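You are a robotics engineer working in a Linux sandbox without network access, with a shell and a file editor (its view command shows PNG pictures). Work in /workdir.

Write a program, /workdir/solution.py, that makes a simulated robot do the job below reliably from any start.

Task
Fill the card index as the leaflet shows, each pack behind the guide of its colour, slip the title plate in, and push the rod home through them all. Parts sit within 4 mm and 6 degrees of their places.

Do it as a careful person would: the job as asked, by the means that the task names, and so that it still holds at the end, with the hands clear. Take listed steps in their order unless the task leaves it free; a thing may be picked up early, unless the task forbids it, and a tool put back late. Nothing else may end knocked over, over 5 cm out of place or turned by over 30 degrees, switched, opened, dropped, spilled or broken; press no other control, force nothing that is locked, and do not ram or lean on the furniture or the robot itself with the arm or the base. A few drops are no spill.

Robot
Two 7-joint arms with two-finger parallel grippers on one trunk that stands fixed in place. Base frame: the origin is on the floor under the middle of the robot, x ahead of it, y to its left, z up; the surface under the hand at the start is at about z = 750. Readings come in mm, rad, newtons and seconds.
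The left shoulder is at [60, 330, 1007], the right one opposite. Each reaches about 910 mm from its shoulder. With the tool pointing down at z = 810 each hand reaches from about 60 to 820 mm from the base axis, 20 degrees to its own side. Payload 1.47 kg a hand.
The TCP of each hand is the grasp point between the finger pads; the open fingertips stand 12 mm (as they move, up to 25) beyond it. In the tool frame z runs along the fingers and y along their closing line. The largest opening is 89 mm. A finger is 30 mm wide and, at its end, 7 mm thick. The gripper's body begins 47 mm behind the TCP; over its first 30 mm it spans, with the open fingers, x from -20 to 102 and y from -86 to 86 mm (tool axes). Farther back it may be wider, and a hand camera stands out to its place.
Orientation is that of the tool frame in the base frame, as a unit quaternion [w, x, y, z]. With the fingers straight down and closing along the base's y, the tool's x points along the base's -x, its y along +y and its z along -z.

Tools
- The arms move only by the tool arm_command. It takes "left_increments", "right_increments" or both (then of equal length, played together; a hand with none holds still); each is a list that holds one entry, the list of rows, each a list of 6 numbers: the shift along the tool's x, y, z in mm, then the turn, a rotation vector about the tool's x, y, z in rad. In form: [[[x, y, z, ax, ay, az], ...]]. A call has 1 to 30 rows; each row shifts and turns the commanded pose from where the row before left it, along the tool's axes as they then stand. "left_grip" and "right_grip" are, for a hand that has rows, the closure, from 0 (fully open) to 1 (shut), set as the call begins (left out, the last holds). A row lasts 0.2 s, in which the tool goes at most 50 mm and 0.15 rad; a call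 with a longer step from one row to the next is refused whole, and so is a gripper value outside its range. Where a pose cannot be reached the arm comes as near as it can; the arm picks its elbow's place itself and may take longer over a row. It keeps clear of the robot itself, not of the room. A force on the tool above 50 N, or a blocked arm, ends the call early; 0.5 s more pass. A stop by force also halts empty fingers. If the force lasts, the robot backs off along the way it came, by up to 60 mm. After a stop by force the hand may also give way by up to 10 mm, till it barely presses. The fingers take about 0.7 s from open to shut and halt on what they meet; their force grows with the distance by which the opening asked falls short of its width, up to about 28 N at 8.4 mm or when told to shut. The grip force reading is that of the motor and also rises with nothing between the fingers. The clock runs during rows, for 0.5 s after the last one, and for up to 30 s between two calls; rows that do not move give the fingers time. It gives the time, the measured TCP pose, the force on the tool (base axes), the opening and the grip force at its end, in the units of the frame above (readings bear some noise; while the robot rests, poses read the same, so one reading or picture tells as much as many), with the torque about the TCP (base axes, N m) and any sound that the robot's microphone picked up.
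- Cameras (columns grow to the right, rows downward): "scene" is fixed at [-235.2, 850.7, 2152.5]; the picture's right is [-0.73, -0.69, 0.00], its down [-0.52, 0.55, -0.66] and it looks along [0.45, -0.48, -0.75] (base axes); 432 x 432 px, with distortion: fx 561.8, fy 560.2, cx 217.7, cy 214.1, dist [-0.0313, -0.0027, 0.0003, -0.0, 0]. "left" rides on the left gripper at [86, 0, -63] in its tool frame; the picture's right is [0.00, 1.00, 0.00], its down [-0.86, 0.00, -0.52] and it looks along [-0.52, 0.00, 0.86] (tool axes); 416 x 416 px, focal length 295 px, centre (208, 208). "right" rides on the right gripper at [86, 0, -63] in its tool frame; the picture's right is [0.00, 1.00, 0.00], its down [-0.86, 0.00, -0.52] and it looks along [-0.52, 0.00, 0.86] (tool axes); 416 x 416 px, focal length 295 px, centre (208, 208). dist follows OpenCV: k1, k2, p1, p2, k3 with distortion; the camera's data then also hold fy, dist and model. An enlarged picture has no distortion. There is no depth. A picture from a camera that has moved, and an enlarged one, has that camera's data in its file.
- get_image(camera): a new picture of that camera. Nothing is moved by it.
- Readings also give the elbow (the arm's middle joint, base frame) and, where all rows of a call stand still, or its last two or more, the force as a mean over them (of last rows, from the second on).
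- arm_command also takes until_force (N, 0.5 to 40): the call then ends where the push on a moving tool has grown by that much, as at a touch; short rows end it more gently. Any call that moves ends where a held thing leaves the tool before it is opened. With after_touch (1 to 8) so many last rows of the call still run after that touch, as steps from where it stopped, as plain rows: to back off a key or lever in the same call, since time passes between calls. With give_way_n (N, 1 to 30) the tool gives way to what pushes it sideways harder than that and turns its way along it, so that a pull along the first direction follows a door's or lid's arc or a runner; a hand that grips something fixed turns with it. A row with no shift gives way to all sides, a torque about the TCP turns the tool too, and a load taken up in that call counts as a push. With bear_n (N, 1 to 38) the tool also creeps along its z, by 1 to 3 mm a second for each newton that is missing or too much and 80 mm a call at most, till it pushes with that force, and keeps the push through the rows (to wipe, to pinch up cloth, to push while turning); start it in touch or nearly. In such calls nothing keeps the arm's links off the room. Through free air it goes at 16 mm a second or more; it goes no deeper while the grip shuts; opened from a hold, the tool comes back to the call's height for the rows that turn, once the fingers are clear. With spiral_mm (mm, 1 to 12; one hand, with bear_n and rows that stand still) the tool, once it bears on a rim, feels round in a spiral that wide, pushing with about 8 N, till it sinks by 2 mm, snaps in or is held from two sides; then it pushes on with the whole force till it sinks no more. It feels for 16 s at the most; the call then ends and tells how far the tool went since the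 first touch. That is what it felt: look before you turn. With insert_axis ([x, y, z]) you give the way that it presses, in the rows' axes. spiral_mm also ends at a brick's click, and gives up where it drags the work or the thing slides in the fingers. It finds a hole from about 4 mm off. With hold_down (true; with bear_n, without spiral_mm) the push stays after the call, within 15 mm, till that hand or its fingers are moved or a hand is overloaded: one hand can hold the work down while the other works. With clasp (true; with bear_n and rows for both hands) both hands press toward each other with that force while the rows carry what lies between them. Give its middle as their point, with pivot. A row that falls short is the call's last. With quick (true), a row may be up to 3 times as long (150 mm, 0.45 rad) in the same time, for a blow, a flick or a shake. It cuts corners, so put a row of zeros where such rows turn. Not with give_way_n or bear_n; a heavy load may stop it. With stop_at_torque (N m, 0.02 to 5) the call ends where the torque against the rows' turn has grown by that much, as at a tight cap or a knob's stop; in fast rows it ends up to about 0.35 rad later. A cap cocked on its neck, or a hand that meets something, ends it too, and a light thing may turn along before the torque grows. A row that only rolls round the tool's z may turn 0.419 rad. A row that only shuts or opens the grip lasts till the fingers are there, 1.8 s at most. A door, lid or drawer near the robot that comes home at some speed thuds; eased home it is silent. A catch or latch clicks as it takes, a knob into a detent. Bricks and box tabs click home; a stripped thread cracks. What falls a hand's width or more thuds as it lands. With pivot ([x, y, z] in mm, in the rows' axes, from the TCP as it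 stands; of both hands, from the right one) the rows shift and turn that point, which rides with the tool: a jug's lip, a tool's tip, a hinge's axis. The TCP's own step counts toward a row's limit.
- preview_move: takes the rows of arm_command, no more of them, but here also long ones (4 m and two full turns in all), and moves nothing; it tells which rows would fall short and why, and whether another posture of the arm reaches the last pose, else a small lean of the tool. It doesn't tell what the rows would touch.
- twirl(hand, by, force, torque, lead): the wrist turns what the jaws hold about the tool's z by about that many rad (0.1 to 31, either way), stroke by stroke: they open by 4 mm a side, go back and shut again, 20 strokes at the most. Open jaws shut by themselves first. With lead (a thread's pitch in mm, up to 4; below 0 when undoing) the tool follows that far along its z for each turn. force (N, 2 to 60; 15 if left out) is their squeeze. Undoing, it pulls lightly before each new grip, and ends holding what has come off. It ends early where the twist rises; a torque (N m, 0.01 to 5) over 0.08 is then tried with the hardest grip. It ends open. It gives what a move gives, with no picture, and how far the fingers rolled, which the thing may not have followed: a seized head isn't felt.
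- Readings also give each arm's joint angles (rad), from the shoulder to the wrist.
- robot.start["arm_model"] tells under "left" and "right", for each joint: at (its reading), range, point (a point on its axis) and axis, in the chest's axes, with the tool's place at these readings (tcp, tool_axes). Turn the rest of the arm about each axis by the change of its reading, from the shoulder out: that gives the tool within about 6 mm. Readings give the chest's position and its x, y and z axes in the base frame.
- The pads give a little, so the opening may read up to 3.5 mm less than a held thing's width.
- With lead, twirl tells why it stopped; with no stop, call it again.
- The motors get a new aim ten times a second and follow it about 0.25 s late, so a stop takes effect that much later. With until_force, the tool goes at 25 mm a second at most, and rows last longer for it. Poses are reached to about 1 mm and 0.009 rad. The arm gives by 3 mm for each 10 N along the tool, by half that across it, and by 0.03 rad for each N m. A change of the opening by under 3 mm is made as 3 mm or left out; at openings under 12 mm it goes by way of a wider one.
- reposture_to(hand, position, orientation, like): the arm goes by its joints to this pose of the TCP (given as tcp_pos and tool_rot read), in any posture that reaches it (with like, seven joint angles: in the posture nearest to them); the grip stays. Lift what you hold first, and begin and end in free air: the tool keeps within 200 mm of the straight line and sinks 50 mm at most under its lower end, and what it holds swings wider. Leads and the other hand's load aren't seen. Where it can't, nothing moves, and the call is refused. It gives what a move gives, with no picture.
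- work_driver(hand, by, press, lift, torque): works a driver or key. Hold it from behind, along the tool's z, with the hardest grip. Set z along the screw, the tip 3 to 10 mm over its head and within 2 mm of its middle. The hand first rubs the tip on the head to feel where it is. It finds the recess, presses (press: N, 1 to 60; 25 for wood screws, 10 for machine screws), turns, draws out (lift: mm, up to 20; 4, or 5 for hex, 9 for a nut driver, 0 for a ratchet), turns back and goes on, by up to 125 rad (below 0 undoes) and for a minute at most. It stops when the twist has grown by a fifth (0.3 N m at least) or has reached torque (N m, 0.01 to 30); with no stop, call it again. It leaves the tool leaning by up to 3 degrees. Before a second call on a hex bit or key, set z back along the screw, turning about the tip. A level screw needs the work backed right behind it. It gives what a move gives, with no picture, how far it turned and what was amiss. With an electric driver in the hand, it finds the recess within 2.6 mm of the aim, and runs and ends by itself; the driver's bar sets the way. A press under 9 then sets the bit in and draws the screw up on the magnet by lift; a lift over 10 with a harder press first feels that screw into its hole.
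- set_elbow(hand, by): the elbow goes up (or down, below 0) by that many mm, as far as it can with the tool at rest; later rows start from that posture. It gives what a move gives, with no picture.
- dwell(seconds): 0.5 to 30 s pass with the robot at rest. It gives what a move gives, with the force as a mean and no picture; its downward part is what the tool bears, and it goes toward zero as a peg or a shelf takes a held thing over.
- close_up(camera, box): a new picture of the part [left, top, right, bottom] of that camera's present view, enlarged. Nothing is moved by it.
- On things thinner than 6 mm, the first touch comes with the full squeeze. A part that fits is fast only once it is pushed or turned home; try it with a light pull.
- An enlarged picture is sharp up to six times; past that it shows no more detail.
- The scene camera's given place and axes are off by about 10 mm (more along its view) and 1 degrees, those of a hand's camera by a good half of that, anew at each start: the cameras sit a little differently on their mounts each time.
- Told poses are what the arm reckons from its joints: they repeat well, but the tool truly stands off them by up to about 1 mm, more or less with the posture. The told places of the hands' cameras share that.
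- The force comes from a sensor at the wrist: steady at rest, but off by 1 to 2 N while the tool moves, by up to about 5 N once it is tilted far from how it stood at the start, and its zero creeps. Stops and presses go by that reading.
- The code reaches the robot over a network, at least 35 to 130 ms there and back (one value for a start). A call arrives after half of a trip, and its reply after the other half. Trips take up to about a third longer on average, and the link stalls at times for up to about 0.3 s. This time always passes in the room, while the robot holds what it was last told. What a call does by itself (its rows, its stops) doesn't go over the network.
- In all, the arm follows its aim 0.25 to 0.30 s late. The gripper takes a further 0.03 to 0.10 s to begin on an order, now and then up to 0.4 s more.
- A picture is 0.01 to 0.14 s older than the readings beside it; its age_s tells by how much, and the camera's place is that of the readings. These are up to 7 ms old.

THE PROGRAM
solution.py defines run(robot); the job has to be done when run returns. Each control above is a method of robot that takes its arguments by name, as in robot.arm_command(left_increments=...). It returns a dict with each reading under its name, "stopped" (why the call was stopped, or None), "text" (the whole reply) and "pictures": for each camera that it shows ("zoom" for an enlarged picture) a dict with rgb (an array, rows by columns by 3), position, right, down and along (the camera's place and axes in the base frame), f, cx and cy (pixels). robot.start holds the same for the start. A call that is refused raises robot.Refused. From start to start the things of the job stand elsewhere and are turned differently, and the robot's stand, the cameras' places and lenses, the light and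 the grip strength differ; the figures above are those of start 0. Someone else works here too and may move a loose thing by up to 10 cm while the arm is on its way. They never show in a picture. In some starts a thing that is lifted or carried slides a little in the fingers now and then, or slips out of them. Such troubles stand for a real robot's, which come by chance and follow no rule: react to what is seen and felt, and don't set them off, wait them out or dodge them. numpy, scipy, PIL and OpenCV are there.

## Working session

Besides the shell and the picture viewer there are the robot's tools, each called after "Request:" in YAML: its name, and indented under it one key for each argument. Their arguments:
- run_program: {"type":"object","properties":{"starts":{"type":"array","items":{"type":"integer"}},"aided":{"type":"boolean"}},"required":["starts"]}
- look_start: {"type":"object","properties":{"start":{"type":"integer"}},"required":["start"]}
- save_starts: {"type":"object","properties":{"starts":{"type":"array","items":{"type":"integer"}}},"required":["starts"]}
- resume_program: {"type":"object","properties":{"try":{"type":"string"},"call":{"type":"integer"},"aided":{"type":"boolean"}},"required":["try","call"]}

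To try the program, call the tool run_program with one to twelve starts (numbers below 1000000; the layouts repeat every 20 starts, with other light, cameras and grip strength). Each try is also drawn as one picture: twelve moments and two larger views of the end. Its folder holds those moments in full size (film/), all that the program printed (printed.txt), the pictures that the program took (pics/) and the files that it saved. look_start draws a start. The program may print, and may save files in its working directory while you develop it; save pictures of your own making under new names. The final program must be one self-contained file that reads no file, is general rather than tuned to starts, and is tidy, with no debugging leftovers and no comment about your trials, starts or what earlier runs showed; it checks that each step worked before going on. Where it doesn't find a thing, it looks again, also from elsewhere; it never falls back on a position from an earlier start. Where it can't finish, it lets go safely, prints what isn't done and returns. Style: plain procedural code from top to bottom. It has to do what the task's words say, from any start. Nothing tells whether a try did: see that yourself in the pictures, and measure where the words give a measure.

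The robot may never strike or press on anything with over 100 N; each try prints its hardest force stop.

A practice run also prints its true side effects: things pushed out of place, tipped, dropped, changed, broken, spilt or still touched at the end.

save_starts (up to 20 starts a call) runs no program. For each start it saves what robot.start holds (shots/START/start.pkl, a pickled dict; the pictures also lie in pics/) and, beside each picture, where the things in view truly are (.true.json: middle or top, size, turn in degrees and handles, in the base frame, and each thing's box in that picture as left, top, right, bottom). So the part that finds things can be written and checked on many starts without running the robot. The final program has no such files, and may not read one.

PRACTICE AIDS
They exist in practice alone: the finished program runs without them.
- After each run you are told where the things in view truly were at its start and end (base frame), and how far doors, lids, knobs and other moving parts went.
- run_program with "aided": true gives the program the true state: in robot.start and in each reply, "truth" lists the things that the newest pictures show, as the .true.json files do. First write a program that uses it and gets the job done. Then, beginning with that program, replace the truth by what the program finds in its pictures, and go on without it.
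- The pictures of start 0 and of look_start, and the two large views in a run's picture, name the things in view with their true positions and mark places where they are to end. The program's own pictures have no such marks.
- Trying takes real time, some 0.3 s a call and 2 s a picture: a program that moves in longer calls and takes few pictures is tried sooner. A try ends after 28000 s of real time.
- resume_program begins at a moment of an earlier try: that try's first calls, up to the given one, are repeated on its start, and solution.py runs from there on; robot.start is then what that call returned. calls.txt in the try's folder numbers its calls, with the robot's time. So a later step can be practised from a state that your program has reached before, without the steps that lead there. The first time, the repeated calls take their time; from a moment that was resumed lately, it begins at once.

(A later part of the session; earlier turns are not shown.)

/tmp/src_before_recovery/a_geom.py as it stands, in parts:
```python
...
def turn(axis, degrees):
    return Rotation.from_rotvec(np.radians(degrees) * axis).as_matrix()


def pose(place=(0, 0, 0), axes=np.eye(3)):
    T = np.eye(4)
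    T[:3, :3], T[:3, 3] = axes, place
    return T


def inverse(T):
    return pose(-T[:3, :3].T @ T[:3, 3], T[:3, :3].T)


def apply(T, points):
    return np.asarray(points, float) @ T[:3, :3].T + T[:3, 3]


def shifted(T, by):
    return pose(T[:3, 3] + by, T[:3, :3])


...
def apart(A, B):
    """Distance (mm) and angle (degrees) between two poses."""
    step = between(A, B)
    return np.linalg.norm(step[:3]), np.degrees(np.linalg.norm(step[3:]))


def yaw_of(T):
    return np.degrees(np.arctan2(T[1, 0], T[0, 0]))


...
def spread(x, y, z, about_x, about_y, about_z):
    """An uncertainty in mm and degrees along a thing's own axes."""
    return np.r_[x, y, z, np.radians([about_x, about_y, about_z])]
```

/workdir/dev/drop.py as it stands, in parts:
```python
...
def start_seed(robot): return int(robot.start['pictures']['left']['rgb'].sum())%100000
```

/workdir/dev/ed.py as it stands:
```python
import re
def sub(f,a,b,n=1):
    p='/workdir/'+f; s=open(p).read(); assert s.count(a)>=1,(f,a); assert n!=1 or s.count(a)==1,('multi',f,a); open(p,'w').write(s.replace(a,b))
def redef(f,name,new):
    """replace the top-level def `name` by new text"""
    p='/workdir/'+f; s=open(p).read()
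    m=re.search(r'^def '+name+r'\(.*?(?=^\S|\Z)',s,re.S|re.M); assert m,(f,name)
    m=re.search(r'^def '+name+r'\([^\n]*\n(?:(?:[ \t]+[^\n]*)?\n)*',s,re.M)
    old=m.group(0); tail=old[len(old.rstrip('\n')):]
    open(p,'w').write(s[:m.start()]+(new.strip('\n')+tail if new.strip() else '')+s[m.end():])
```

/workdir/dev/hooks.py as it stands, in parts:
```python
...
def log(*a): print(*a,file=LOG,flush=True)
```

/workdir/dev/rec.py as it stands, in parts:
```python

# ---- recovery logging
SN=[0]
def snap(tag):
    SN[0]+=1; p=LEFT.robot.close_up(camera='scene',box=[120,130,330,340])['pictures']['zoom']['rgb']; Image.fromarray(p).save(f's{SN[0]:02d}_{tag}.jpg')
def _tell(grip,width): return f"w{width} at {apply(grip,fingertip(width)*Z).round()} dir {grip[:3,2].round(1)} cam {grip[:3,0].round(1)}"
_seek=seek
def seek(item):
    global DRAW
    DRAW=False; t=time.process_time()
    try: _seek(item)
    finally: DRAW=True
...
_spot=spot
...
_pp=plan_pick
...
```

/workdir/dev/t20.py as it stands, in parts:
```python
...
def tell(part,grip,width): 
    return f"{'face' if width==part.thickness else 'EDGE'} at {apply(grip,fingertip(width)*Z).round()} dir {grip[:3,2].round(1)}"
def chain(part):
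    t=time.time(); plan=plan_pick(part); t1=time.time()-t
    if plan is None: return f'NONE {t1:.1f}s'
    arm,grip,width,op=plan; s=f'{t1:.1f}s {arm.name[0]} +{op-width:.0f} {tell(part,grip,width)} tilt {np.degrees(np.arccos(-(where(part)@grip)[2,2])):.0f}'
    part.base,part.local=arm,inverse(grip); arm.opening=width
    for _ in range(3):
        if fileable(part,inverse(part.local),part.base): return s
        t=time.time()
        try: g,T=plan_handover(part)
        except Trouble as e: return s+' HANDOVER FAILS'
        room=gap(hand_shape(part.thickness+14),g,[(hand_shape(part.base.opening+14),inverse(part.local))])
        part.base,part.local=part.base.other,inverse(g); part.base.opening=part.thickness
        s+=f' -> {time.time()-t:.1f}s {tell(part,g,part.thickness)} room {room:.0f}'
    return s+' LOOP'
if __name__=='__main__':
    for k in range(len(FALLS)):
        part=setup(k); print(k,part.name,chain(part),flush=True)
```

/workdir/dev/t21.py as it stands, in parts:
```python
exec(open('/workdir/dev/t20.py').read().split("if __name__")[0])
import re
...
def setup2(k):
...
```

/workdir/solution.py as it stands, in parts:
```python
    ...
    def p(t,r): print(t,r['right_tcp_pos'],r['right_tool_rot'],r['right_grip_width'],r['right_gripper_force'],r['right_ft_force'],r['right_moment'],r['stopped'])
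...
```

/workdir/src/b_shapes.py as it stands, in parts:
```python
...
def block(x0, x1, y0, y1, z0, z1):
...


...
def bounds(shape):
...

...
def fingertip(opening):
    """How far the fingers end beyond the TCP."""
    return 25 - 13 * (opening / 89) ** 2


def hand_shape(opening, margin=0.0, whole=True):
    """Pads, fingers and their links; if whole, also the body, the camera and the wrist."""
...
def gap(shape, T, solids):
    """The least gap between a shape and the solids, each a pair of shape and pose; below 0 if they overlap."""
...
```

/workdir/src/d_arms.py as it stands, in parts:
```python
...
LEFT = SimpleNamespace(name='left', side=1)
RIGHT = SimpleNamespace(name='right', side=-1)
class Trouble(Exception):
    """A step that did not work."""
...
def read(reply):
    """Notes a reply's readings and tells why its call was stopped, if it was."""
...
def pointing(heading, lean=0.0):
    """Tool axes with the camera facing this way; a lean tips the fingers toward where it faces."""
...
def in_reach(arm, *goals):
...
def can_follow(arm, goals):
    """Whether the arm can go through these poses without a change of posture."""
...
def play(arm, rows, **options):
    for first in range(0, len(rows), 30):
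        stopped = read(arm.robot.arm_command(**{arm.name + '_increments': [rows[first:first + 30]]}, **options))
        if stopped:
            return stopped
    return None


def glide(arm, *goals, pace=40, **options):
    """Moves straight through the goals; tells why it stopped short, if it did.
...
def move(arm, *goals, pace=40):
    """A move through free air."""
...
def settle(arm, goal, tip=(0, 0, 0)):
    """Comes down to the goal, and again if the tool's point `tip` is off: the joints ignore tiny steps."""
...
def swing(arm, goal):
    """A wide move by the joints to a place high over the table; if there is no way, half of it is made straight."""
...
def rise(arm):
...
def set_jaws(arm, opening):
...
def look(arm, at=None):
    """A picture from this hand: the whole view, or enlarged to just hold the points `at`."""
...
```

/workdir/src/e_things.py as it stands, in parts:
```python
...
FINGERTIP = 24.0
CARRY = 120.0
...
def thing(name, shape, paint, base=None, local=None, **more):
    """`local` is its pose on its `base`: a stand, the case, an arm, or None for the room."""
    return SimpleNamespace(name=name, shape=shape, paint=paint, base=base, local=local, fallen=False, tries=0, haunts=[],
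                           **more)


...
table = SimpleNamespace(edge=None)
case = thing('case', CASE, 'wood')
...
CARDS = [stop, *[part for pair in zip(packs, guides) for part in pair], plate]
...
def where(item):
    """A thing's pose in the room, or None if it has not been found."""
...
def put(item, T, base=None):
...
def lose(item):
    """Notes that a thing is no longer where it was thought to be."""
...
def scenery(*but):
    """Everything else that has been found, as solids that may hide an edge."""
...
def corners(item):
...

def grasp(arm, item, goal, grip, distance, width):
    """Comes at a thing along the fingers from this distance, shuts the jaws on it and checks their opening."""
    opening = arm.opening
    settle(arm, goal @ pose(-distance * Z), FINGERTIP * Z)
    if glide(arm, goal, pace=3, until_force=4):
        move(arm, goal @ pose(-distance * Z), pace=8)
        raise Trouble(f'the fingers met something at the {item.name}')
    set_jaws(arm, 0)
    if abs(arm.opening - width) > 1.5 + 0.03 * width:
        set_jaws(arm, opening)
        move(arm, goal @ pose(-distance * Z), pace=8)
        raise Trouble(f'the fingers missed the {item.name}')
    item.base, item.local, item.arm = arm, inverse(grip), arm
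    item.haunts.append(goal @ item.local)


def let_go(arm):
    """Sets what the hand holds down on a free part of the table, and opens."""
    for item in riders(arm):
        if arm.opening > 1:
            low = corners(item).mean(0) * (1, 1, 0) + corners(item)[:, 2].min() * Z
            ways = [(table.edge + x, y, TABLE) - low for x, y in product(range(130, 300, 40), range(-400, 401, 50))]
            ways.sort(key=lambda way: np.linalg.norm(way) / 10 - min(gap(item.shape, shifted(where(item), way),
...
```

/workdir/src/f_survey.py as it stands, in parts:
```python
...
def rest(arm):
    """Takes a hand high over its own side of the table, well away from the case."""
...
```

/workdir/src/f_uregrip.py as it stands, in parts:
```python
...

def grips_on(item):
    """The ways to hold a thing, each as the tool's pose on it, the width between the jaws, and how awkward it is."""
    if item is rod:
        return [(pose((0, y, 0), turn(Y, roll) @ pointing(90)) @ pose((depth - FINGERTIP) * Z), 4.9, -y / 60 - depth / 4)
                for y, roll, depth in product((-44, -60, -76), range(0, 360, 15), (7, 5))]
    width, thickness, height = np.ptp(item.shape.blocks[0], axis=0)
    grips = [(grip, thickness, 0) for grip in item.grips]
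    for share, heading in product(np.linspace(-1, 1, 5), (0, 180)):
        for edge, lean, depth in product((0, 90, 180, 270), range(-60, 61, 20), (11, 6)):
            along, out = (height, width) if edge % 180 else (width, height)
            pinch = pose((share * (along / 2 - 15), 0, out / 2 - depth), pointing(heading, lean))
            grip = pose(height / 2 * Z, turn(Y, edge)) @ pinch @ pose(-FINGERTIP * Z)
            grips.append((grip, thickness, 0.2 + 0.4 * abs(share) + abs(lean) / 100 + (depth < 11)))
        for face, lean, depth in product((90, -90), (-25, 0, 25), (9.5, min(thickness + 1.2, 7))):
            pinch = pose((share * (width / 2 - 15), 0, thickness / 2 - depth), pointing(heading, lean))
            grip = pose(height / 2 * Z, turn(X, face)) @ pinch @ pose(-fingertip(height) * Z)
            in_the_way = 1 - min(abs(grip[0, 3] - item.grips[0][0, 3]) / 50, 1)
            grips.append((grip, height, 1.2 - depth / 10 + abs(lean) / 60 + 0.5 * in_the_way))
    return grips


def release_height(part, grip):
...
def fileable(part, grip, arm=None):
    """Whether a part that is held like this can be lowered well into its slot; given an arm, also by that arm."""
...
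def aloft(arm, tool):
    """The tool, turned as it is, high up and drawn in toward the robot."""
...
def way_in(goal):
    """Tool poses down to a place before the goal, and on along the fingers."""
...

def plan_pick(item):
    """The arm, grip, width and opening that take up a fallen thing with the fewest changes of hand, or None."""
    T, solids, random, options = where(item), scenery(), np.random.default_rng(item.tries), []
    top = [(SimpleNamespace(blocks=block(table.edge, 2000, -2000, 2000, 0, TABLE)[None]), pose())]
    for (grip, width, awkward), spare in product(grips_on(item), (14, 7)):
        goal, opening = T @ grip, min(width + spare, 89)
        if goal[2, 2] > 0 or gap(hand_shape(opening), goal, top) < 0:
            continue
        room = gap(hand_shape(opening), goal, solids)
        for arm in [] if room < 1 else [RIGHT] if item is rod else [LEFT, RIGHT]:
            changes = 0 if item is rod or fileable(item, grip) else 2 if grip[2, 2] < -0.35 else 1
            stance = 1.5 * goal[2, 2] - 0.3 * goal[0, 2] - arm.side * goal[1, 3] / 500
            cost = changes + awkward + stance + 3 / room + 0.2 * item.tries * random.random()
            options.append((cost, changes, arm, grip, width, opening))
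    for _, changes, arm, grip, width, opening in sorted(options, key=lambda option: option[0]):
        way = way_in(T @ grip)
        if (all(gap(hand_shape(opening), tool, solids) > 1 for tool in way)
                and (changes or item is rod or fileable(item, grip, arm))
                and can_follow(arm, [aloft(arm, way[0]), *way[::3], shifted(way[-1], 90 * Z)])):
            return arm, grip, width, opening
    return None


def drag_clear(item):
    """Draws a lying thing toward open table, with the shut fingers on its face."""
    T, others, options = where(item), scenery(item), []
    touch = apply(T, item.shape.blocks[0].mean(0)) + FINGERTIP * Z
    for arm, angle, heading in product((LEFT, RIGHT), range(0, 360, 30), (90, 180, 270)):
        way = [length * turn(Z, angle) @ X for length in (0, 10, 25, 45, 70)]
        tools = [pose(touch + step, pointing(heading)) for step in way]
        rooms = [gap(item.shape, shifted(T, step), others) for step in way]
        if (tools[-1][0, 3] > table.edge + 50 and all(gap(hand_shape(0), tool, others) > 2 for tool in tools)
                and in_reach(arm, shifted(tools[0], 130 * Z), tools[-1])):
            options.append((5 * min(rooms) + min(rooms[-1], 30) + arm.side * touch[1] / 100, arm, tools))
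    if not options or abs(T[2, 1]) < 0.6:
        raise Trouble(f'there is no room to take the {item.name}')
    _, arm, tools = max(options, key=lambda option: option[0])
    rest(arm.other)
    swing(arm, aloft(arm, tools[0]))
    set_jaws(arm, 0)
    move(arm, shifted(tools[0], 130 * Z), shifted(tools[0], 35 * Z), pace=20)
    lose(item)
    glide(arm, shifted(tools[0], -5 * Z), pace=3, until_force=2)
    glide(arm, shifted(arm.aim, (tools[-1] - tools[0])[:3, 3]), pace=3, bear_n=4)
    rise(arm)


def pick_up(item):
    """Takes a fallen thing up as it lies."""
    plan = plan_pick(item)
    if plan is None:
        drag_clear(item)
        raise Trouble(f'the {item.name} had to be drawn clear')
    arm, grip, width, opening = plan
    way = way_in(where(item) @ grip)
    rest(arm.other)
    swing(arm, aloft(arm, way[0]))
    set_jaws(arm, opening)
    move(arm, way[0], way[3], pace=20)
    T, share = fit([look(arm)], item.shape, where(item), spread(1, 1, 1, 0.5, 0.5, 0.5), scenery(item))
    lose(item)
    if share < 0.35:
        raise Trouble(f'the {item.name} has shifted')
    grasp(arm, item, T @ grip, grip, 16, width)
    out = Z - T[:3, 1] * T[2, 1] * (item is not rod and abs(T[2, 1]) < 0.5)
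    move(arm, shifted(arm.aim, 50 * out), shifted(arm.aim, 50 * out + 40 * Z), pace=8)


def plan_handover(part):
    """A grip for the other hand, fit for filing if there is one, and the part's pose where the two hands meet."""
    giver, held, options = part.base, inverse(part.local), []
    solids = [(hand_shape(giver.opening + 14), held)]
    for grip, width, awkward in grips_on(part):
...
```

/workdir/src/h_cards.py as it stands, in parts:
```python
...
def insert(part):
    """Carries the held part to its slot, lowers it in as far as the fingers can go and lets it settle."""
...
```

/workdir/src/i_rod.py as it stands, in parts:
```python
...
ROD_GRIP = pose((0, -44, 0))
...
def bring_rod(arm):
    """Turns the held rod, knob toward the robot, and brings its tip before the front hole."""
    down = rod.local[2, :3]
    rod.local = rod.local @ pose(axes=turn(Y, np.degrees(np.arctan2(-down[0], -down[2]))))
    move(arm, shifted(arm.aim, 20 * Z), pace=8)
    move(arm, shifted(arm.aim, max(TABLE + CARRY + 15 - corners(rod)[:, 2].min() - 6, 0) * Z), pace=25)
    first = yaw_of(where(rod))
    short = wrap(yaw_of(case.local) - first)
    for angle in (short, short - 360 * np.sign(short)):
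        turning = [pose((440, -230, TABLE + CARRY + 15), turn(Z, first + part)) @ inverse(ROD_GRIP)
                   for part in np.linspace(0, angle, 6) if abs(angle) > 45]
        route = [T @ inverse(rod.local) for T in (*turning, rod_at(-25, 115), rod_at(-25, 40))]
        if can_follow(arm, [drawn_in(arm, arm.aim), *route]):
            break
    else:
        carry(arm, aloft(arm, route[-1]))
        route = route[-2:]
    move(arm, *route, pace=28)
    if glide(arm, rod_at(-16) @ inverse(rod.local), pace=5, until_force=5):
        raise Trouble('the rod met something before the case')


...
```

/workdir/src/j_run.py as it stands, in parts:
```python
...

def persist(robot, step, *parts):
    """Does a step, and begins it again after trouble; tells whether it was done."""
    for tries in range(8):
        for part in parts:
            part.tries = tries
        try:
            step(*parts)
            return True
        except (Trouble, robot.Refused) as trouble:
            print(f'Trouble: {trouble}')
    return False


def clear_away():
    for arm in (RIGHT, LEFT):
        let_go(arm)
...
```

```bash
cd /workdir && sed -i '1s/.*/exec(open("\/workdir\/dev\/t20.py").read().rsplit("if __name__",1)[0])/; s/Pool(6)/Pool(2)/' dev/t21.py; time OMP_NUM_THREADS=1 OPENBLAS_NUM_THREADS=1 python3 dev/t21.py > /tmp/base.txt 2>&1; grep -c . /tmp/base.txt; grep -E 'NONE|FAILS|LOOP|Error' /tmp/base.txt | sed 's/  */ /g' | cut -c1-140
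```

```text
82
11 yellow guide [162. 42. 42.] n_z -0.9 | NONE 1.9s
12 grey pack [ 0. 36. 46.] n_z 0.1 | NONE 2.1s
18 orange guide [ 99. 173. 18.] n_z -0.9 | NONE 0.4s
25 green pack [-211. 92. 6.] n_z 1.0 | NONE 0.4s
46 blue guide [111. 132. 1.] n_z -1.0 | NONE 0.2s
54 yellow guide [127. 85. 0.] n_z -1.0 | NONE 0.2s
55 yellow guide [127. 145. 0.] n_z -1.0 | NONE 0.2s
62 green guide [120. 182. 18.] n_z 0.9 | NONE 0.1s
63 green guide [126. 200. 17.] n_z 0.9 | NONE 0.2s
64 green guide [125. 242. 1.] n_z 1.0 | NONE 0.2s
67 title plate [-0. -2. 69.] n_z 0.0 | NONE 1.6s
68 pink guide [-2. 93. 66.] n_z -0.7 | NONE 1.7s
69 pink guide [-19. 88. 65.] n_z -0.7 | NONE 1.7s
70 pink guide [-13. 84. 64.] n_z -0.7 | NONE 1.6s
71 pink guide [-5. 79. 64.] n_z -0.7 | NONE 1.7s
76 green guide [131. 113. 19.] n_z 1.0 | NONE 0.1s
77 green guide [128. 72. 15.] n_z 1.0 | NONE 0.1s
78 green guide [132. 63. 2.] n_z 1.0 | NONE 0.2s
79 green guide [166. 29. 1.] n_z 1.0 | NONE 0.1s
81 title plate [97. 68. 1.] n_z -1.0 | NONE 0.1s
real	0m52.336s
user	1m24.928s
sys	0m0.879s
```

```bash
cd /workdir && cat > /tmp/e1.py <<'E'
import sys; sys.path.insert(0,'/workdir/dev')
from ed import *
sub('src/b_shapes.py',"return 25 - 13 * (opening / 89) ** 2","return 24.5 - 12.5 * (opening / 89) ** 3")
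sub('src/d_arms.py',"""        if stopped:
            return stopped
    return None
""","""        if stopped:
            arm.aim = arm.tool
            return stopped
    return None
""")
redef('src/f_uregrip.py','grips_on','''
def grips_on(item):
    """The ways to hold a thing, each as the tool's pose on it, the width between the jaws, and how awkward it is."""
    if item is rod:
        return [(pose((0, y, 0), turn(Y, roll) @ pointing(90)) @ pose((depth - FINGERTIP) * Z), 4.9, -y / 60 - depth / 4)
                for y, roll, depth in product((-44, -60, -76), range(0, 360, 15), (7, 5))]
    width, thickness, height = np.ptp(item.shape.blocks[0], axis=0)
    grips = [(grip, thickness, 0) for grip in item.grips]
    for share, heading, edge in product(np.linspace(-1, 1, 5), (0, 180), (0, 90, 180, 270)):
        along, out = (height, width) if edge % 180 else (width, height)
        middle, x = pose(height / 2 * Z, turn(Y, edge)), share * (along / 2 - 15)
        for lean, depth in product(range(-60, 61, 20), (11, 6)):
            grip = middle @ pose((x, 0, out / 2 - depth), pointing(heading, lean)) @ pose(-FINGERTIP * Z)
            grips.append((grip, thickness, 0.2 + 0.4 * abs(share) + abs(lean) / 100 + (depth < 11)))
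        for lean, depth in product((-25, 0, 25) if out < 80 else (), (9.5, min(thickness + 0.5, 7))):
            pinch = pose((x, 0, thickness / 2 - depth), pointing(heading, lean))
            grip = middle @ pose(axes=turn(X, 90 if edge < 180 else -90)) @ pinch @ pose(-fingertip(out) * Z)
            in_the_way = 1 - min(abs(grip[0, 3] - item.grips[0][0, 3]) / 50, 1)
            grips.append((grip, out, 1.2 - depth / 10 + abs(lean) / 60 + 0.5 * in_the_way))
    return grips
''')
redef('src/f_uregrip.py','plan_pick','''
def plan_pick(item, skews):
    """The way to take up a fallen thing with the fewest changes of hand, or None.

    A skew is a shift and a tilt of the fingers against the thing, which it follows as they shut."""
    T, solids, random, options = where(item), scenery(), np.random.default_rng(item.tries), []
    top = [(SimpleNamespace(blocks=block(table.edge, 2000, -2000, 2000, 0, TABLE - 2)[None]), pose())]
    for (grip, width, awkward), spare, (shift, tilt) in product(grips_on(item), (14, 7), skews):
        skew = pose(FINGERTIP * Z + shift * Y, turn(X, tilt)) @ pose(-FINGERTIP * Z)
        goal, opening = T @ grip @ skew, min(width + spare, 89)
        if goal[2, 2] > 0 or ((shift or tilt) and (width > 20 or spare < 14)) or gap(hand_shape(opening), goal, top) < 0:
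            continue
        room = gap(hand_shape(opening), goal, solids)
        for arm in [] if room < 1 else [RIGHT] if item is rod else [LEFT, RIGHT]:
            changes = 0 if item is rod or fileable(item, grip) else 2 if grip[2, 2] < -0.35 else 1
            stance = 1.5 * goal[2, 2] - 0.3 * goal[0, 2] - arm.side * goal[1, 3] / 500 + abs(tilt) / 15
            cost = changes + awkward + stance + 3 / room + 0.2 * item.tries * random.random()
            options.append((cost, changes, SimpleNamespace(arm=arm, grip=grip, skew=skew, width=width, opening=opening)))
    for _, changes, plan in sorted(options, key=lambda option: option[0]):
        way = way_in(T @ plan.grip @ plan.skew)
        if (all(gap(hand_shape(plan.opening), tool, solids) > 1 for tool in way)
                and (changes or item is rod or fileable(item, plan.grip, plan.arm))
                and can_follow(plan.arm, [aloft(plan.arm, way[0]), *way[::3], shifted(way[-1], 90 * Z)])):
            return plan
    return None
''')
E
python3 /tmp/e1.py; cat > /tmp/t22.py <<'E'
exec(open('/workdir/dev/t21.py').read().rsplit("if __name__",1)[0])
def one(k):
    part=setup2(k); T=where(part); c=apply(inverse(case.local)@T,bounds(part.shape).mean(0)).round(); s=f'{k} {part.name} {c} n_z {T[2,1]:.1f}'
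    for name,sk in (('0',[(0,0)]),('shift',[(3,0),(-3,0)]),('t15',list(product((-2.5,0,2.5),(-15,15)))),('t30',list(product((-2,0,2),(-30,30))))):
        t=time.time(); p=plan_pick(part,sk)
        if p: return s+f' | {name} {time.time()-t:.0f}s {tell(part,p.grip,p.width)} room {gap(hand_shape(p.opening),T@p.grip@p.skew,scenery()):.1f} tilt {np.degrees(np.arccos(-(T@p.grip@p.skew)[2,2])):.0f}'
    return s+' NONE'
from multiprocessing import Pool
for s in Pool(2).imap(one,[11,18,25,62,63,68,69,70,71,72,76,77,81]): print(s,flush=True)
E
OMP_NUM_THREADS=1 OPENBLAS_NUM_THREADS=1 python3 /tmp/t22.py | sed 's/  */ /g'
```

```text
11 yellow guide [162. 42. 42.] n_z -0.9 | 0 1s face at [-37. 0. 71.] dir [ 0.9 0. -0.5] room 3.0 tilt 81
18 orange guide [ 99. 173. 18.] n_z -0.9 | t15 3s face at [46. 0. 27.] dir [-0.5 0. 0.9] room 2.4 tilt 54
25 green pack [-211. 92. 6.] n_z 1.0 NONE
62 green guide [120. 182. 18.] n_z 0.9 | t15 2s face at [37. 0. 66.] dir [-0.3 0. -0.9] room 2.9 tilt 55
63 green guide [126. 200. 17.] n_z 0.9 | 0 0s EDGE at [38. -2. 39.] dir [-0. -1. 0.] room 1.3 tilt 20
68 pink guide [-2. 93. 66.] n_z -0.7 NONE
69 pink guide [-19. 88. 65.] n_z -0.7 | 0 1s EDGE at [38. 2. 39.] dir [-0.4 0.9 -0. ] room 1.5 tilt 33
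70 pink guide [-13. 84. 64.] n_z -0.7 | t30 4s face at [-38. 0. 71.] dir [-0. 0. -1.] room 2.6 tilt 35
71 pink guide [-5. 79. 64.] n_z -0.7 | t15 3s face at [46. 0. 15.] dir [-1. 0. -0.] room 3.1 tilt 51
72 pink guide [22. 63. 64.] n_z -0.7 | 0 2s EDGE at [38. 8. 39.] dir [-0.4 0.9 -0. ] room 4.2 tilt 33
76 green guide [131. 113. 19.] n_z 1.0 | t15 2s face at [-46. 0. 62.] dir [ 0.9 0. -0.3] room 1.8 tilt 66
77 green guide [128. 72. 15.] n_z 1.0 | t30 2s face at [-46. 0. 62.] dir [ 0.9 0. -0.3] room 3.5 tilt 55
81 title plate [97. 68. 1.] n_z -1.0 NONE
```

```bash
cd /workdir && cat > /tmp/e2.py <<'E'
import sys; sys.path.insert(0,'/workdir/dev')
from ed import *
sub('src/f_uregrip.py',"""        if (all(gap(hand_shape(plan.opening), tool, solids) > 1 for tool in way)
""","""        if (all(gap(hand_shape(plan.opening), tool, solids) > 1 for tool in way)
                and gap(hand_shape(plan.width), way[-1], scenery(item)) > -0.5
""")
redef('src/f_uregrip.py','drag_clear','''
def drags(item):
    """Free straight ways over the table for a lying thing, to where there is room to take it; the best come first."""
    T, others, middle = where(item), scenery(item), item.shape.blocks[0].mean(0)
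    level = Rotation.align_vectors(np.sign(T[2, 1]) * Z, T[:3, 1])[0].as_matrix() @ T[:3, :3]
    flat = pose((*apply(T, middle)[:2], TABLE + item.thickness / 2), level) @ pose(-middle)
    holds = [(hand_shape(width + 7), flat @ grip) for grip, width, _ in grips_on(item)
             if (flat @ grip)[2, 2] < -0.99 and (flat @ grip)[0, 0] < 0]
    tight, options = min(gap(item.shape, T, others), 0) - 2, []
    for angle in range(0, 360, 15):
        for length in range(15, 241, 15):
            way = length * turn(Z, angle) @ X
            inward = apply(flat, middle)[0] + way[0] - table.edge
            if gap(item.shape, shifted(T, way), others) < tight:
                break
            if length % 30 == 0 and 55 < inward < 330 and gap(item.shape, shifted(flat, way), others) > 0:
                room = max(gap(hand, shifted(tool, way), others) for hand, tool in holds)
                options.append((length / 8 - min(room, 25), way))
    return [way for _, way in sorted(options, key=lambda option: option[0])]


def plan_drag(item):
    """The arm, and the poses of its shut fingers at both ends of a drag; or None."""
    T, others = where(item), scenery(item)
    if item is rod or abs(T[2, 1]) < 0.6:
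        return None
    tilts = [np.eye(3), turn(X, 20), turn(X, -20), turn(Y, 20), turn(Y, -20)]
    touches = [pose(apply(T, item.shape.blocks[0].mean(0) + x * X), tilt @ pointing(heading)) @ pose(-FINGERTIP * Z)
               for tilt, x, heading in product(tilts, (0, 12, -12), (180, 90, 270, 135, 225))]
    touches = [tool for tool in touches if gap(hand_shape(0), tool, others) > 3]
    arms = (LEFT, RIGHT) if T[1, 3] > case.local[1, 3] else (RIGHT, LEFT)
    for way, tool in product(drags(item)[:20], touches):
        if all(gap(hand_shape(0), shifted(tool, part * way), others) > 3 for part in np.linspace(1, 0, 8)):
            for arm in arms:
                if can_follow(arm, [aloft(arm, tool), shifted(tool, 130 * Z), tool, shifted(tool, way)]):
                    return arm, tool, shifted(tool, way)
    return None


def drag(item, arm, start, end):
    """Draws a lying thing over the table, with the shut fingers on its face."""
    rest(arm.other)
    swing(arm, aloft(arm, start))
    set_jaws(arm, 0)
    move(arm, shifted(start, 130 * Z), shifted(start, 35 * Z), pace=20)
    lose(item)
    glide(arm, shifted(start, -5 * Z), pace=3, until_force=2)
    if arm.tool[2, 3] < start[2, 3] + 15:
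        glide(arm, shifted(arm.aim, (end - start)[:3, 3]), pace=4, bear_n=4)
    rise(arm)
''')
redef('src/f_uregrip.py','pick_up','''
def pick_up(item):
    """Takes a fallen thing up as it lies; where there is no room for that, draws it clear first or comes in askew."""
    plan = plan_pick(item, [(0, 0)])
    if plan is None:
        pull = plan_drag(item)
        if pull:
            drag(item, *pull)
            raise Trouble(f'the {item.name} had to be drawn clear')
        plan = plan_pick(item, np.random.default_rng(item.tries).uniform(-1, 1, (14, 2)) * (3, 40))
    if plan is None:
        raise Trouble(f'there is no room to take the {item.name}')
    arm, way = plan.arm, way_in(where(item) @ plan.grip @ plan.skew)
    rest(arm.other)
    swing(arm, aloft(arm, way[0]))
    set_jaws(arm, plan.opening)
    move(arm, way[0], way[3], pace=20)
    T, share = fit([look(arm)], item.shape, where(item), spread(1, 1, 1, 0.5, 0.5, 0.5), scenery(item))
    lose(item)
    if share < 0.35:
        raise Trouble(f'the {item.name} has shifted')
    grasp(arm, item, T @ plan.grip @ plan.skew, plan.grip, 16, plan.width)
    out = Z - T[:3, 1] * T[2, 1] * (item is not rod and abs(T[2, 1]) < 0.5)
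    move(arm, shifted(arm.aim, 50 * out), shifted(arm.aim, 50 * out + 40 * Z), pace=8)
''')
redef('src/e_things.py','grasp','''
def grasp(arm, item, goal, grip, distance, width):
    """Comes at a thing along the fingers from this distance, shuts the jaws on it and checks their opening.

    At a thing that lies flat the fingers first bear on the table, or they would ride up over its edges."""
    opening, before = arm.opening, goal @ pose(-distance * Z)
    on_table = goal[2, 2] < -0.98 and goal[2, 3] - fingertip(width) < TABLE + 1.5
    settle(arm, before, FINGERTIP * Z)
    if glide(arm, goal, pace=3, until_force=4) and not (on_table and apart(arm.tool, goal)[0] < 3):
        move(arm, before, pace=8)
        raise Trouble(f'the fingers met something at the {item.name}')
    if on_table:
        play(arm, [(2, 0, 0, 0, 0, 0)] * 0 + [[0, 0, 2, 0, 0, 0]] * 4)
        arm.aim = arm.aim @ pose(8 * Z)
    set_jaws(arm, 0)
    if abs(arm.opening - width) > 1.5 + 0.03 * width:
        set_jaws(arm, opening)
        move(arm, before, pace=8)
        raise Trouble(f'the fingers missed the {item.name}')
    item.base, item.local, item.arm = arm, inverse(grip), arm
    item.haunts.append(goal @ item.local)
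'''.replace("[(2, 0, 0, 0, 0, 0)] * 0 + ",""))
redef('dev/t20.py','chain','''
def chain(part):
    t=time.time(); plan=plan_pick(part,[(0,0)]); s=''
    if plan is None:
        d=plan_drag(part)
        if d:
            put(part,shifted(where(part),(d[2]-d[1])[:3,3])); flat=abs(where(part)[2,1])>0.99 and corners(part)[:,2].min()<TABLE+3
            return f'DRAG {time.time()-t:.1f}s {d[0].name} {(d[2]-d[1])[:2,3].round()} lean {d[1][:3,2].round(1)} '+(chain(part) if flat else '')
        for part.tries in range(1,5):
            plan=plan_pick(part,np.random.default_rng(part.tries).uniform(-1,1,(14,2))*(3,40)); s=f'SKEW{part.tries} '
            if plan: break
    t1=time.time()-t
    if plan is None: return f'NOTHING {t1:.1f}s'
    arm,grip,width,op=plan.arm,plan.grip,plan.width,plan.opening; s+=f'{t1:.1f}s {arm.name[0]} +{op-width:.0f} {tell(part,grip,width)} tilt {np.degrees(np.arccos(-(where(part)@grip@plan.skew)[2,2])):.0f}'
    part.base,part.local=arm,inverse(grip); arm.opening=width
    for _ in range(3):
        if fileable(part,inverse(part.local),part.base): return s
        t=time.time()
        try: g,T=plan_handover(part)
        except Trouble as e: return s+' HANDOVER FAILS'
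        part.base,part.local=part.base.other,inverse(g); part.base.opening=part.thickness
        s+=f' -> {apply(g,24*Z).round()}'
    return s+' LOOP'
''')
E
python3 /tmp/e2.py; OMP_NUM_THREADS=1 OPENBLAS_NUM_THREADS=1 python3 dev/t21.py > /tmp/new.txt 2>&1; grep -E 'DRAG|SKEW|NOTHING|FAILS|LOOP|Error' /tmp/new.txt | sed 's/  */ /g' | cut -c1-210
```

```text
12 grey pack [ 0. 36. 46.] n_z 0.1 | NOTHING 30.9s
18 orange guide [ 99. 173. 18.] n_z -0.9 | SKEW1 6.1s r +14 face at [46. 0. 27.] dir [-0.5 0. 0.9] tilt 62 -> [38. 0. 83.]
25 green pack [-211. 92. 6.] n_z 1.0 | DRAG 1.9s left [-52. -30.] lean [-0. 0. -1.] 0.4s l +14 EDGE at [-38. -4. 37.] dir [ 0. -1. 0.] tilt 0 -> [38. 0. 63.]
46 blue guide [111. 132. 1.] n_z -1.0 | DRAG 1.2s right [60. 0.] lean [-0. 0. -1.] 0.5s r +12 EDGE at [38. 2. 39.] dir [-0. 1. -0.] tilt 0 -> [-8. 0. 83.]
54 yellow guide [127. 85. 0.] n_z -1.0 | DRAG 1.0s right [-116. -31.] lean [-0. 0. -1.] 0.2s r +12 EDGE at [38. 2. 39.] dir [ 0. 1. -0.] tilt 1 -> [-22. 0. 83.]
55 yellow guide [127. 145. 0.] n_z -1.0 | DRAG 1.5s right [60. 0.] lean [-0. 0. -1.] 0.5s r +12 EDGE at [38. 2. 39.] dir [ 0. 1. -0.] tilt 1 -> [-22. 0. 83.]
62 green guide [120. 182. 18.] n_z 0.9 | SKEW1 3.7s r +14 face at [37. 0. 66.] dir [-0.6 0. -0.8] tilt 56
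67 title plate [-0. -2. 69.] n_z 0.0 | NOTHING 39.0s
68 pink guide [-2. 93. 66.] n_z -0.7 | NOTHING 33.7s
70 pink guide [-13. 84. 64.] n_z -0.7 | SKEW1 10.4s l +14 face at [-38. 0. 71.] dir [-0. 0. -1.] tilt 32
71 pink guide [-5. 79. 64.] n_z -0.7 | SKEW1 10.8s r +14 face at [46. 0. 15.] dir [-1. 0. -0.] tilt 48 -> [ 8. 0. 83.]
76 green guide [131. 113. 19.] n_z 1.0 | DRAG 0.6s right [-90. 0.] lean [-0. 0. -1.] 
77 green guide [128. 72. 15.] n_z 1.0 | DRAG 1.0s right [-58. -16.] lean [-0. 0. -1.] 
78 green guide [132. 63. 2.] n_z 1.0 | DRAG 0.8s right [-42. -42.] lean [-0. 0. -1.] 0.2s r +12 EDGE at [-38. -2. 39.] dir [ 0. -1. 0.] tilt 0 -> [22. 0. 83.]
81 title plate [97. 68. 1.] n_z -1.0 | DRAG 2.2s right [-45. -78.] lean [-0. 0.3 -0.9] 0.3s r +14 EDGE at [-15. 2. 20.] dir [-0. 1. -0.] tilt 2 -> [19. 0. 20.] -> [-8. 0. 29.]
```

```bash
cd /workdir && cat > /tmp/t22.py <<'E'
exec(open('/workdir/dev/t21.py').read().rsplit("if __name__",1)[0])
item=setup2(68); T=where(item); solids=scenery(); print(pv(inverse(case.local)@T)); print(apply(inverse(case.local),corners(item))[[0,1,4,5]].round())
res=[]
for (grip,width,awk),(shift,tilt) in product(grips_on(item),[(0,0),(0,-20),(0,20),(2,-35),(-2,35),(-2,-35),(2,35),(3,0),(-3,0)]):
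    skew = pose(FINGERTIP * Z + shift * Y, turn(X, tilt)) @ pose(-FINGERTIP * Z)
    goal=T@grip@skew
    if goal[2,2]>0 or (width>20 and (shift or tilt)): continue
    op=min(width+14,89); r=gap(hand_shape(op),goal,solids)
    if r>-1.5:
        way=way_in(goal)
        res.append((r,tell(item,grip,width),shift,tilt,goal[:3,2].round(1),round(min(gap(hand_shape(op),t,solids) for t in way),1),round(gap(hand_shape(width),goal,scenery(item)),1),[int(in_reach(a,goal)) for a in (LEFT,RIGHT)],[int(can_follow(a,[aloft(a,way[0]),*way[::3],shifted(way[-1],90*Z)])) for a in (LEFT,RIGHT)]))
for r in sorted(res,key=lambda r:-r[0])[:22]: print(round(r[0],1),*r[1:])
E
python3 /tmp/t22.py | sed 's/  */ /g'
```

```text
[ 28.4 69.26 38.56 -49.15 -26.99 30.56]
[[-12. 45. 16.]
 [-72. 92. 70.]
 [ 69. 92. 63.]
 [ 9. 139. 118.]]
0.7 face at [46. 0. 15.] dir [-0.9 0. 0.3] 2 -35 [ 0.2 0.8 -0.6] 0.7 -1.3 [0, 1] [0, 1]
-0.6 face at [46. 0. 15.] dir [-0.9 0. 0.3] -2 -35 [ 0.2 0.8 -0.6] -0.6 0.5 [0, 1] [0, 1]
-0.7 face at [-38. 0. 66.] dir [ 0. 0. -1.] -2 -35 [ 0. -0.5 -0.9] -0.7 1.0 [1, 1] [1, 1]
-0.7 face at [-38. 0. 66.] dir [-0. 0. -1.] 2 35 [ 0. -0.5 -0.9] -0.7 1.0 [1, 1] [1, 1]
-0.8 face at [ 8. 0. 83.] dir [-0. 0. -1.] 2 35 [ 0. -0.5 -0.9] -0.8 0.7 [1, 1] [1, 0]
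-1.1 face at [46. 0. 15.] dir [-0.9 0. 0.3] 0 -20 [ 0. 0.9 -0.4] -1.1 -1.8 [0, 1] [0, 1]
-1.3 face at [-38. 0. 71.] dir [ 0. 0. -1.] -2 -35 [ 0. -0.5 -0.9] -1.3 3.9 [1, 1] [1, 0]
-1.3 face at [-38. 0. 71.] dir [-0. 0. -1.] 2 35 [ 0. -0.5 -0.9] -1.3 3.9 [1, 1] [1, 0]
-1.5 face at [37. 0. 71.] dir [-0.6 0. -0.8] -2 35 [-0.1 0. -1. ] -1.5 -2.3 [1, 1] [1, 1]
-1.5 face at [37. 0. 71.] dir [-0.6 0. -0.8] 2 -35 [-0.1 0. -1. ] -1.5 -2.3 [1, 1] [1, 1]
-1.5 face at [-37. 0. 71.] dir [ 0.3 0. -0.9] -2 -35 [ 0.2 -0.7 -0.7] -1.5 0.5 [1, 1] [1, 0]
-1.5 face at [-37. -0. 71.] dir [ 0.3 -0. -0.9] 2 35 [ 0.2 -0.7 -0.7] -1.5 0.5 [1, 1] [1, 0]
```

```bash
cd /workdir && cat > /tmp/e3.py <<'E'
import sys; sys.path.insert(0,'/workdir/dev')
from ed import *
redef('src/f_uregrip.py','grips_on','''
def grips_on(item):
    """The ways to hold a thing, each as the tool's pose on it, the width between the jaws, and how awkward it is."""
    if item is rod:
        return [(pose((0, y, 0), turn(Y, roll) @ pointing(90)) @ pose((depth - FINGERTIP) * Z), 4.9, -y / 60 - depth / 4)
                for y, roll, depth in product((-44, -60, -76), range(0, 360, 15), (7, 5))]
    width, thickness, height = np.ptp(item.shape.blocks[0], axis=0)
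    grips = [(grip, thickness, 0) for grip in item.grips]
    for share, heading, edge in product((-1.3, -1, -0.5, 0, 0.5, 1, 1.3), (0, 180), (0, 90, 180, 270)):
        along, out = (height, width) if edge % 180 else (width, height)
        middle, x, overhang = pose(height / 2 * Z, turn(Y, edge)), share * (along / 2 - 15), abs(share) > 1
        for lean, depth in product(range(-60, 61, 20), (11, 6)):
            grip = middle @ pose((x, 0, out / 2 - depth), pointing(heading, lean)) @ pose(-FINGERTIP * Z)
            grips.append((grip, thickness, 0.2 + 0.4 * abs(share) + abs(lean) / 100 + (depth < 11) + overhang))
        for lean, depth in product((-25, 0, 25) if out < 80 and not overhang else (), (9.5, min(thickness + 0.5, 7))):
            pinch = pose((x, 0, thickness / 2 - depth), pointing(heading, lean))
            grip = middle @ pose(axes=turn(X, 90 if edge < 180 else -90)) @ pinch @ pose(-fingertip(out) * Z)
            in_the_way = 1 - min(abs(grip[0, 3] - item.grips[0][0, 3]) / 50, 1)
            grips.append((grip, out, 1.2 - depth / 10 + abs(lean) / 60 + 0.5 * in_the_way))
    return grips
''')
E
python3 /tmp/e3.py; OMP_NUM_THREADS=1 OPENBLAS_NUM_THREADS=1 python3 dev/t21.py 11 18 62 63 68 69 70 71 72 76 77 > /tmp/new.txt 2>&1; cat /tmp/new.txt | sed 's/  */ /g' | cut -c1-210
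```

```text
11 yellow guide [162. 42. 42.] n_z -0.9 | 1.4s r +7 face at [-48. 0. 66.] dir [ 0.6 0. -0.8] tilt 75
18 orange guide [ 99. 173. 18.] n_z -0.9 | 0.7s r +14 face at [49. 0. 11.] dir [-0.3 0. 0.9] tilt 68 -> [38. 0. 83.]
62 green guide [120. 182. 18.] n_z 0.9 | SKEW1 5.6s r +14 face at [37. 0. 66.] dir [-0.6 0. -0.8] tilt 56
63 green guide [126. 200. 17.] n_z 0.9 | 0.3s l +12 EDGE at [38. -2. 39.] dir [-0. -1. 0.] tilt 20 -> [-38. 0. 66.]
68 pink guide [-2. 93. 66.] n_z -0.7 | SKEW1 13.1s r +14 face at [46. 0. 8.] dir [-0.9 0. 0.3] tilt 64 -> [ 8. 0. 83.]
69 pink guide [-19. 88. 65.] n_z -0.7 | 2.0s r +12 EDGE at [38. 2. 39.] dir [-0.4 0.9 -0. ] tilt 33 -> [-19. 0. 66.]
70 pink guide [-13. 84. 64.] n_z -0.7 | SKEW1 13.7s l +14 face at [-38. 0. 71.] dir [-0. 0. -1.] tilt 32
71 pink guide [-5. 79. 64.] n_z -0.7 | 1.9s r +7 face at [46. -0. 8.] dir [-0.9 -0. -0.3] tilt 53 -> [ 8. 0. 83.]
72 pink guide [22. 63. 64.] n_z -0.7 | 2.1s r +12 EDGE at [38. 8. 39.] dir [-0.4 0.9 -0. ] tilt 33 -> [-19. 0. 66.]
76 green guide [131. 113. 19.] n_z 1.0 | DRAG 0.6s right [-90. 0.] lean [-0. 0. -1.] 
77 green guide [128. 72. 15.] n_z 1.0 | DRAG 0.5s right [-58. -16.] lean [-0. 0. -1.] 
```

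```bash
cd /workdir && cat > /tmp/e4.py <<'E'
import sys; sys.path.insert(0,'/workdir/dev')
from ed import *
sub('src/e_things.py',"""    return SimpleNamespace(name=name, shape=shape, paint=paint, base=base, local=local, fallen=False, tries=0, haunts=[],
                           **more)""","""    return SimpleNamespace(name=name, shape=shape, paint=paint, base=base, local=local, fallen=False, tries=0,
                           haunts=[], bad_grips=[], **more)""")
sub('src/f_uregrip.py',"""        if goal[2, 2] > 0 or ((shift or tilt) and (width > 20 or spare < 14)) or gap(hand_shape(opening), goal, top) < 0:
            continue
""","""        if goal[2, 2] > 0 or (tilt and (width > 20 or spare < 14)) or gap(hand_shape(opening), goal, top) < 0:
            continue
        if sum((abs(grip - bad)[:3, 2:] < (0.4, 15)).all() for bad in item.bad_grips) > 1:
            continue
""")
sub('src/f_uregrip.py',"""    grasp(arm, item, T @ plan.grip @ plan.skew, plan.grip, 16, plan.width)
""","""    item.bad_grips.append(plan.grip)
    grasp(arm, item, T @ plan.grip @ plan.skew, plan.grip, 16, plan.width)
""")
sub('src/f_uregrip.py',"""shifted(arm.aim, 50 * out + 40 * Z), pace=8)
""","""shifted(arm.aim, 50 * out + 40 * Z), pace=8)
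    item.bad_grips.clear()
""")
sub('src/i_rod.py',"""        turning = [pose((440, -230, TABLE + CARRY + 15), turn(Z, first + part)) @ inverse(ROD_GRIP)
""","""        turning = [pose(pivot, turn(Z, first + part)) @ inverse(ROD_GRIP)
""")
sub('src/i_rod.py',"""    first = yaw_of(where(rod))
""","""    first, pivot = yaw_of(where(rod)), (max(440, table.edge + 150), -230, TABLE + CARRY + 15)
""")
redef('src/j_run.py','persist','''
def persist(robot, step, *parts):
    """Does a step, and begins it again after trouble unless that keeps coming back; tells whether it was done."""
    troubles = []
    while len(troubles) < 14 and all(troubles.count(trouble) < 5 for trouble in troubles):
        for part in parts:
            part.tries = len(troubles)
        try:
            step(*parts)
            return True
        except (Trouble, robot.Refused) as trouble:
            print(f'Trouble: {trouble}')
            troubles.append(str(trouble))
    return False
''')
sub('dev/rec.py',"""def plan_pick(item):
    r=_pp(item); log('REC plan',r and (r[0].name,_tell(r[1],r[2]),r[3])); return r""","""def plan_pick(item,skews):
    t=time.process_time(); r=_pp(item,skews); log('REC plan',len(skews),f'cpu {time.process_time()-t:.0f}',r and (r.arm.name,_tell(r.grip,r.width),float(r.opening),r.skew[1,1:3].round(1))); return r
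_drag=drag
def drag(item,arm,a,b): log('REC drag',arm.name,(b-a)[:2,3].round(),a[:3,2].round(1)); _drag(item,arm,a,b)""")
E
python3 /tmp/e4.py; cat > dev/drop2.py <<'E'
_run2=run
def run(robot):
    rnd=np.random.default_rng(start_seed(robot))
    for k in rnd.choice(range(2,13,2),2,replace=False): DROPS[CARDS[k].name]=rnd.integers(11,19)
    DROPS[CARDS[rnd.choice(range(1,13,2))].name]=rnd.integers(9,20)
    DROPS['title plate']=rnd.integers(10,20); DROPS['rod']=rnd.choice([3,6,10,14,18,24])
    log('DROPS',DROPS); _run2(robot)
E
dev/mk.sh dev/trace.py dev/proto.py dev/drop.py dev/rec.py dev/drop2.py
```

```text
1807 solution.py
```

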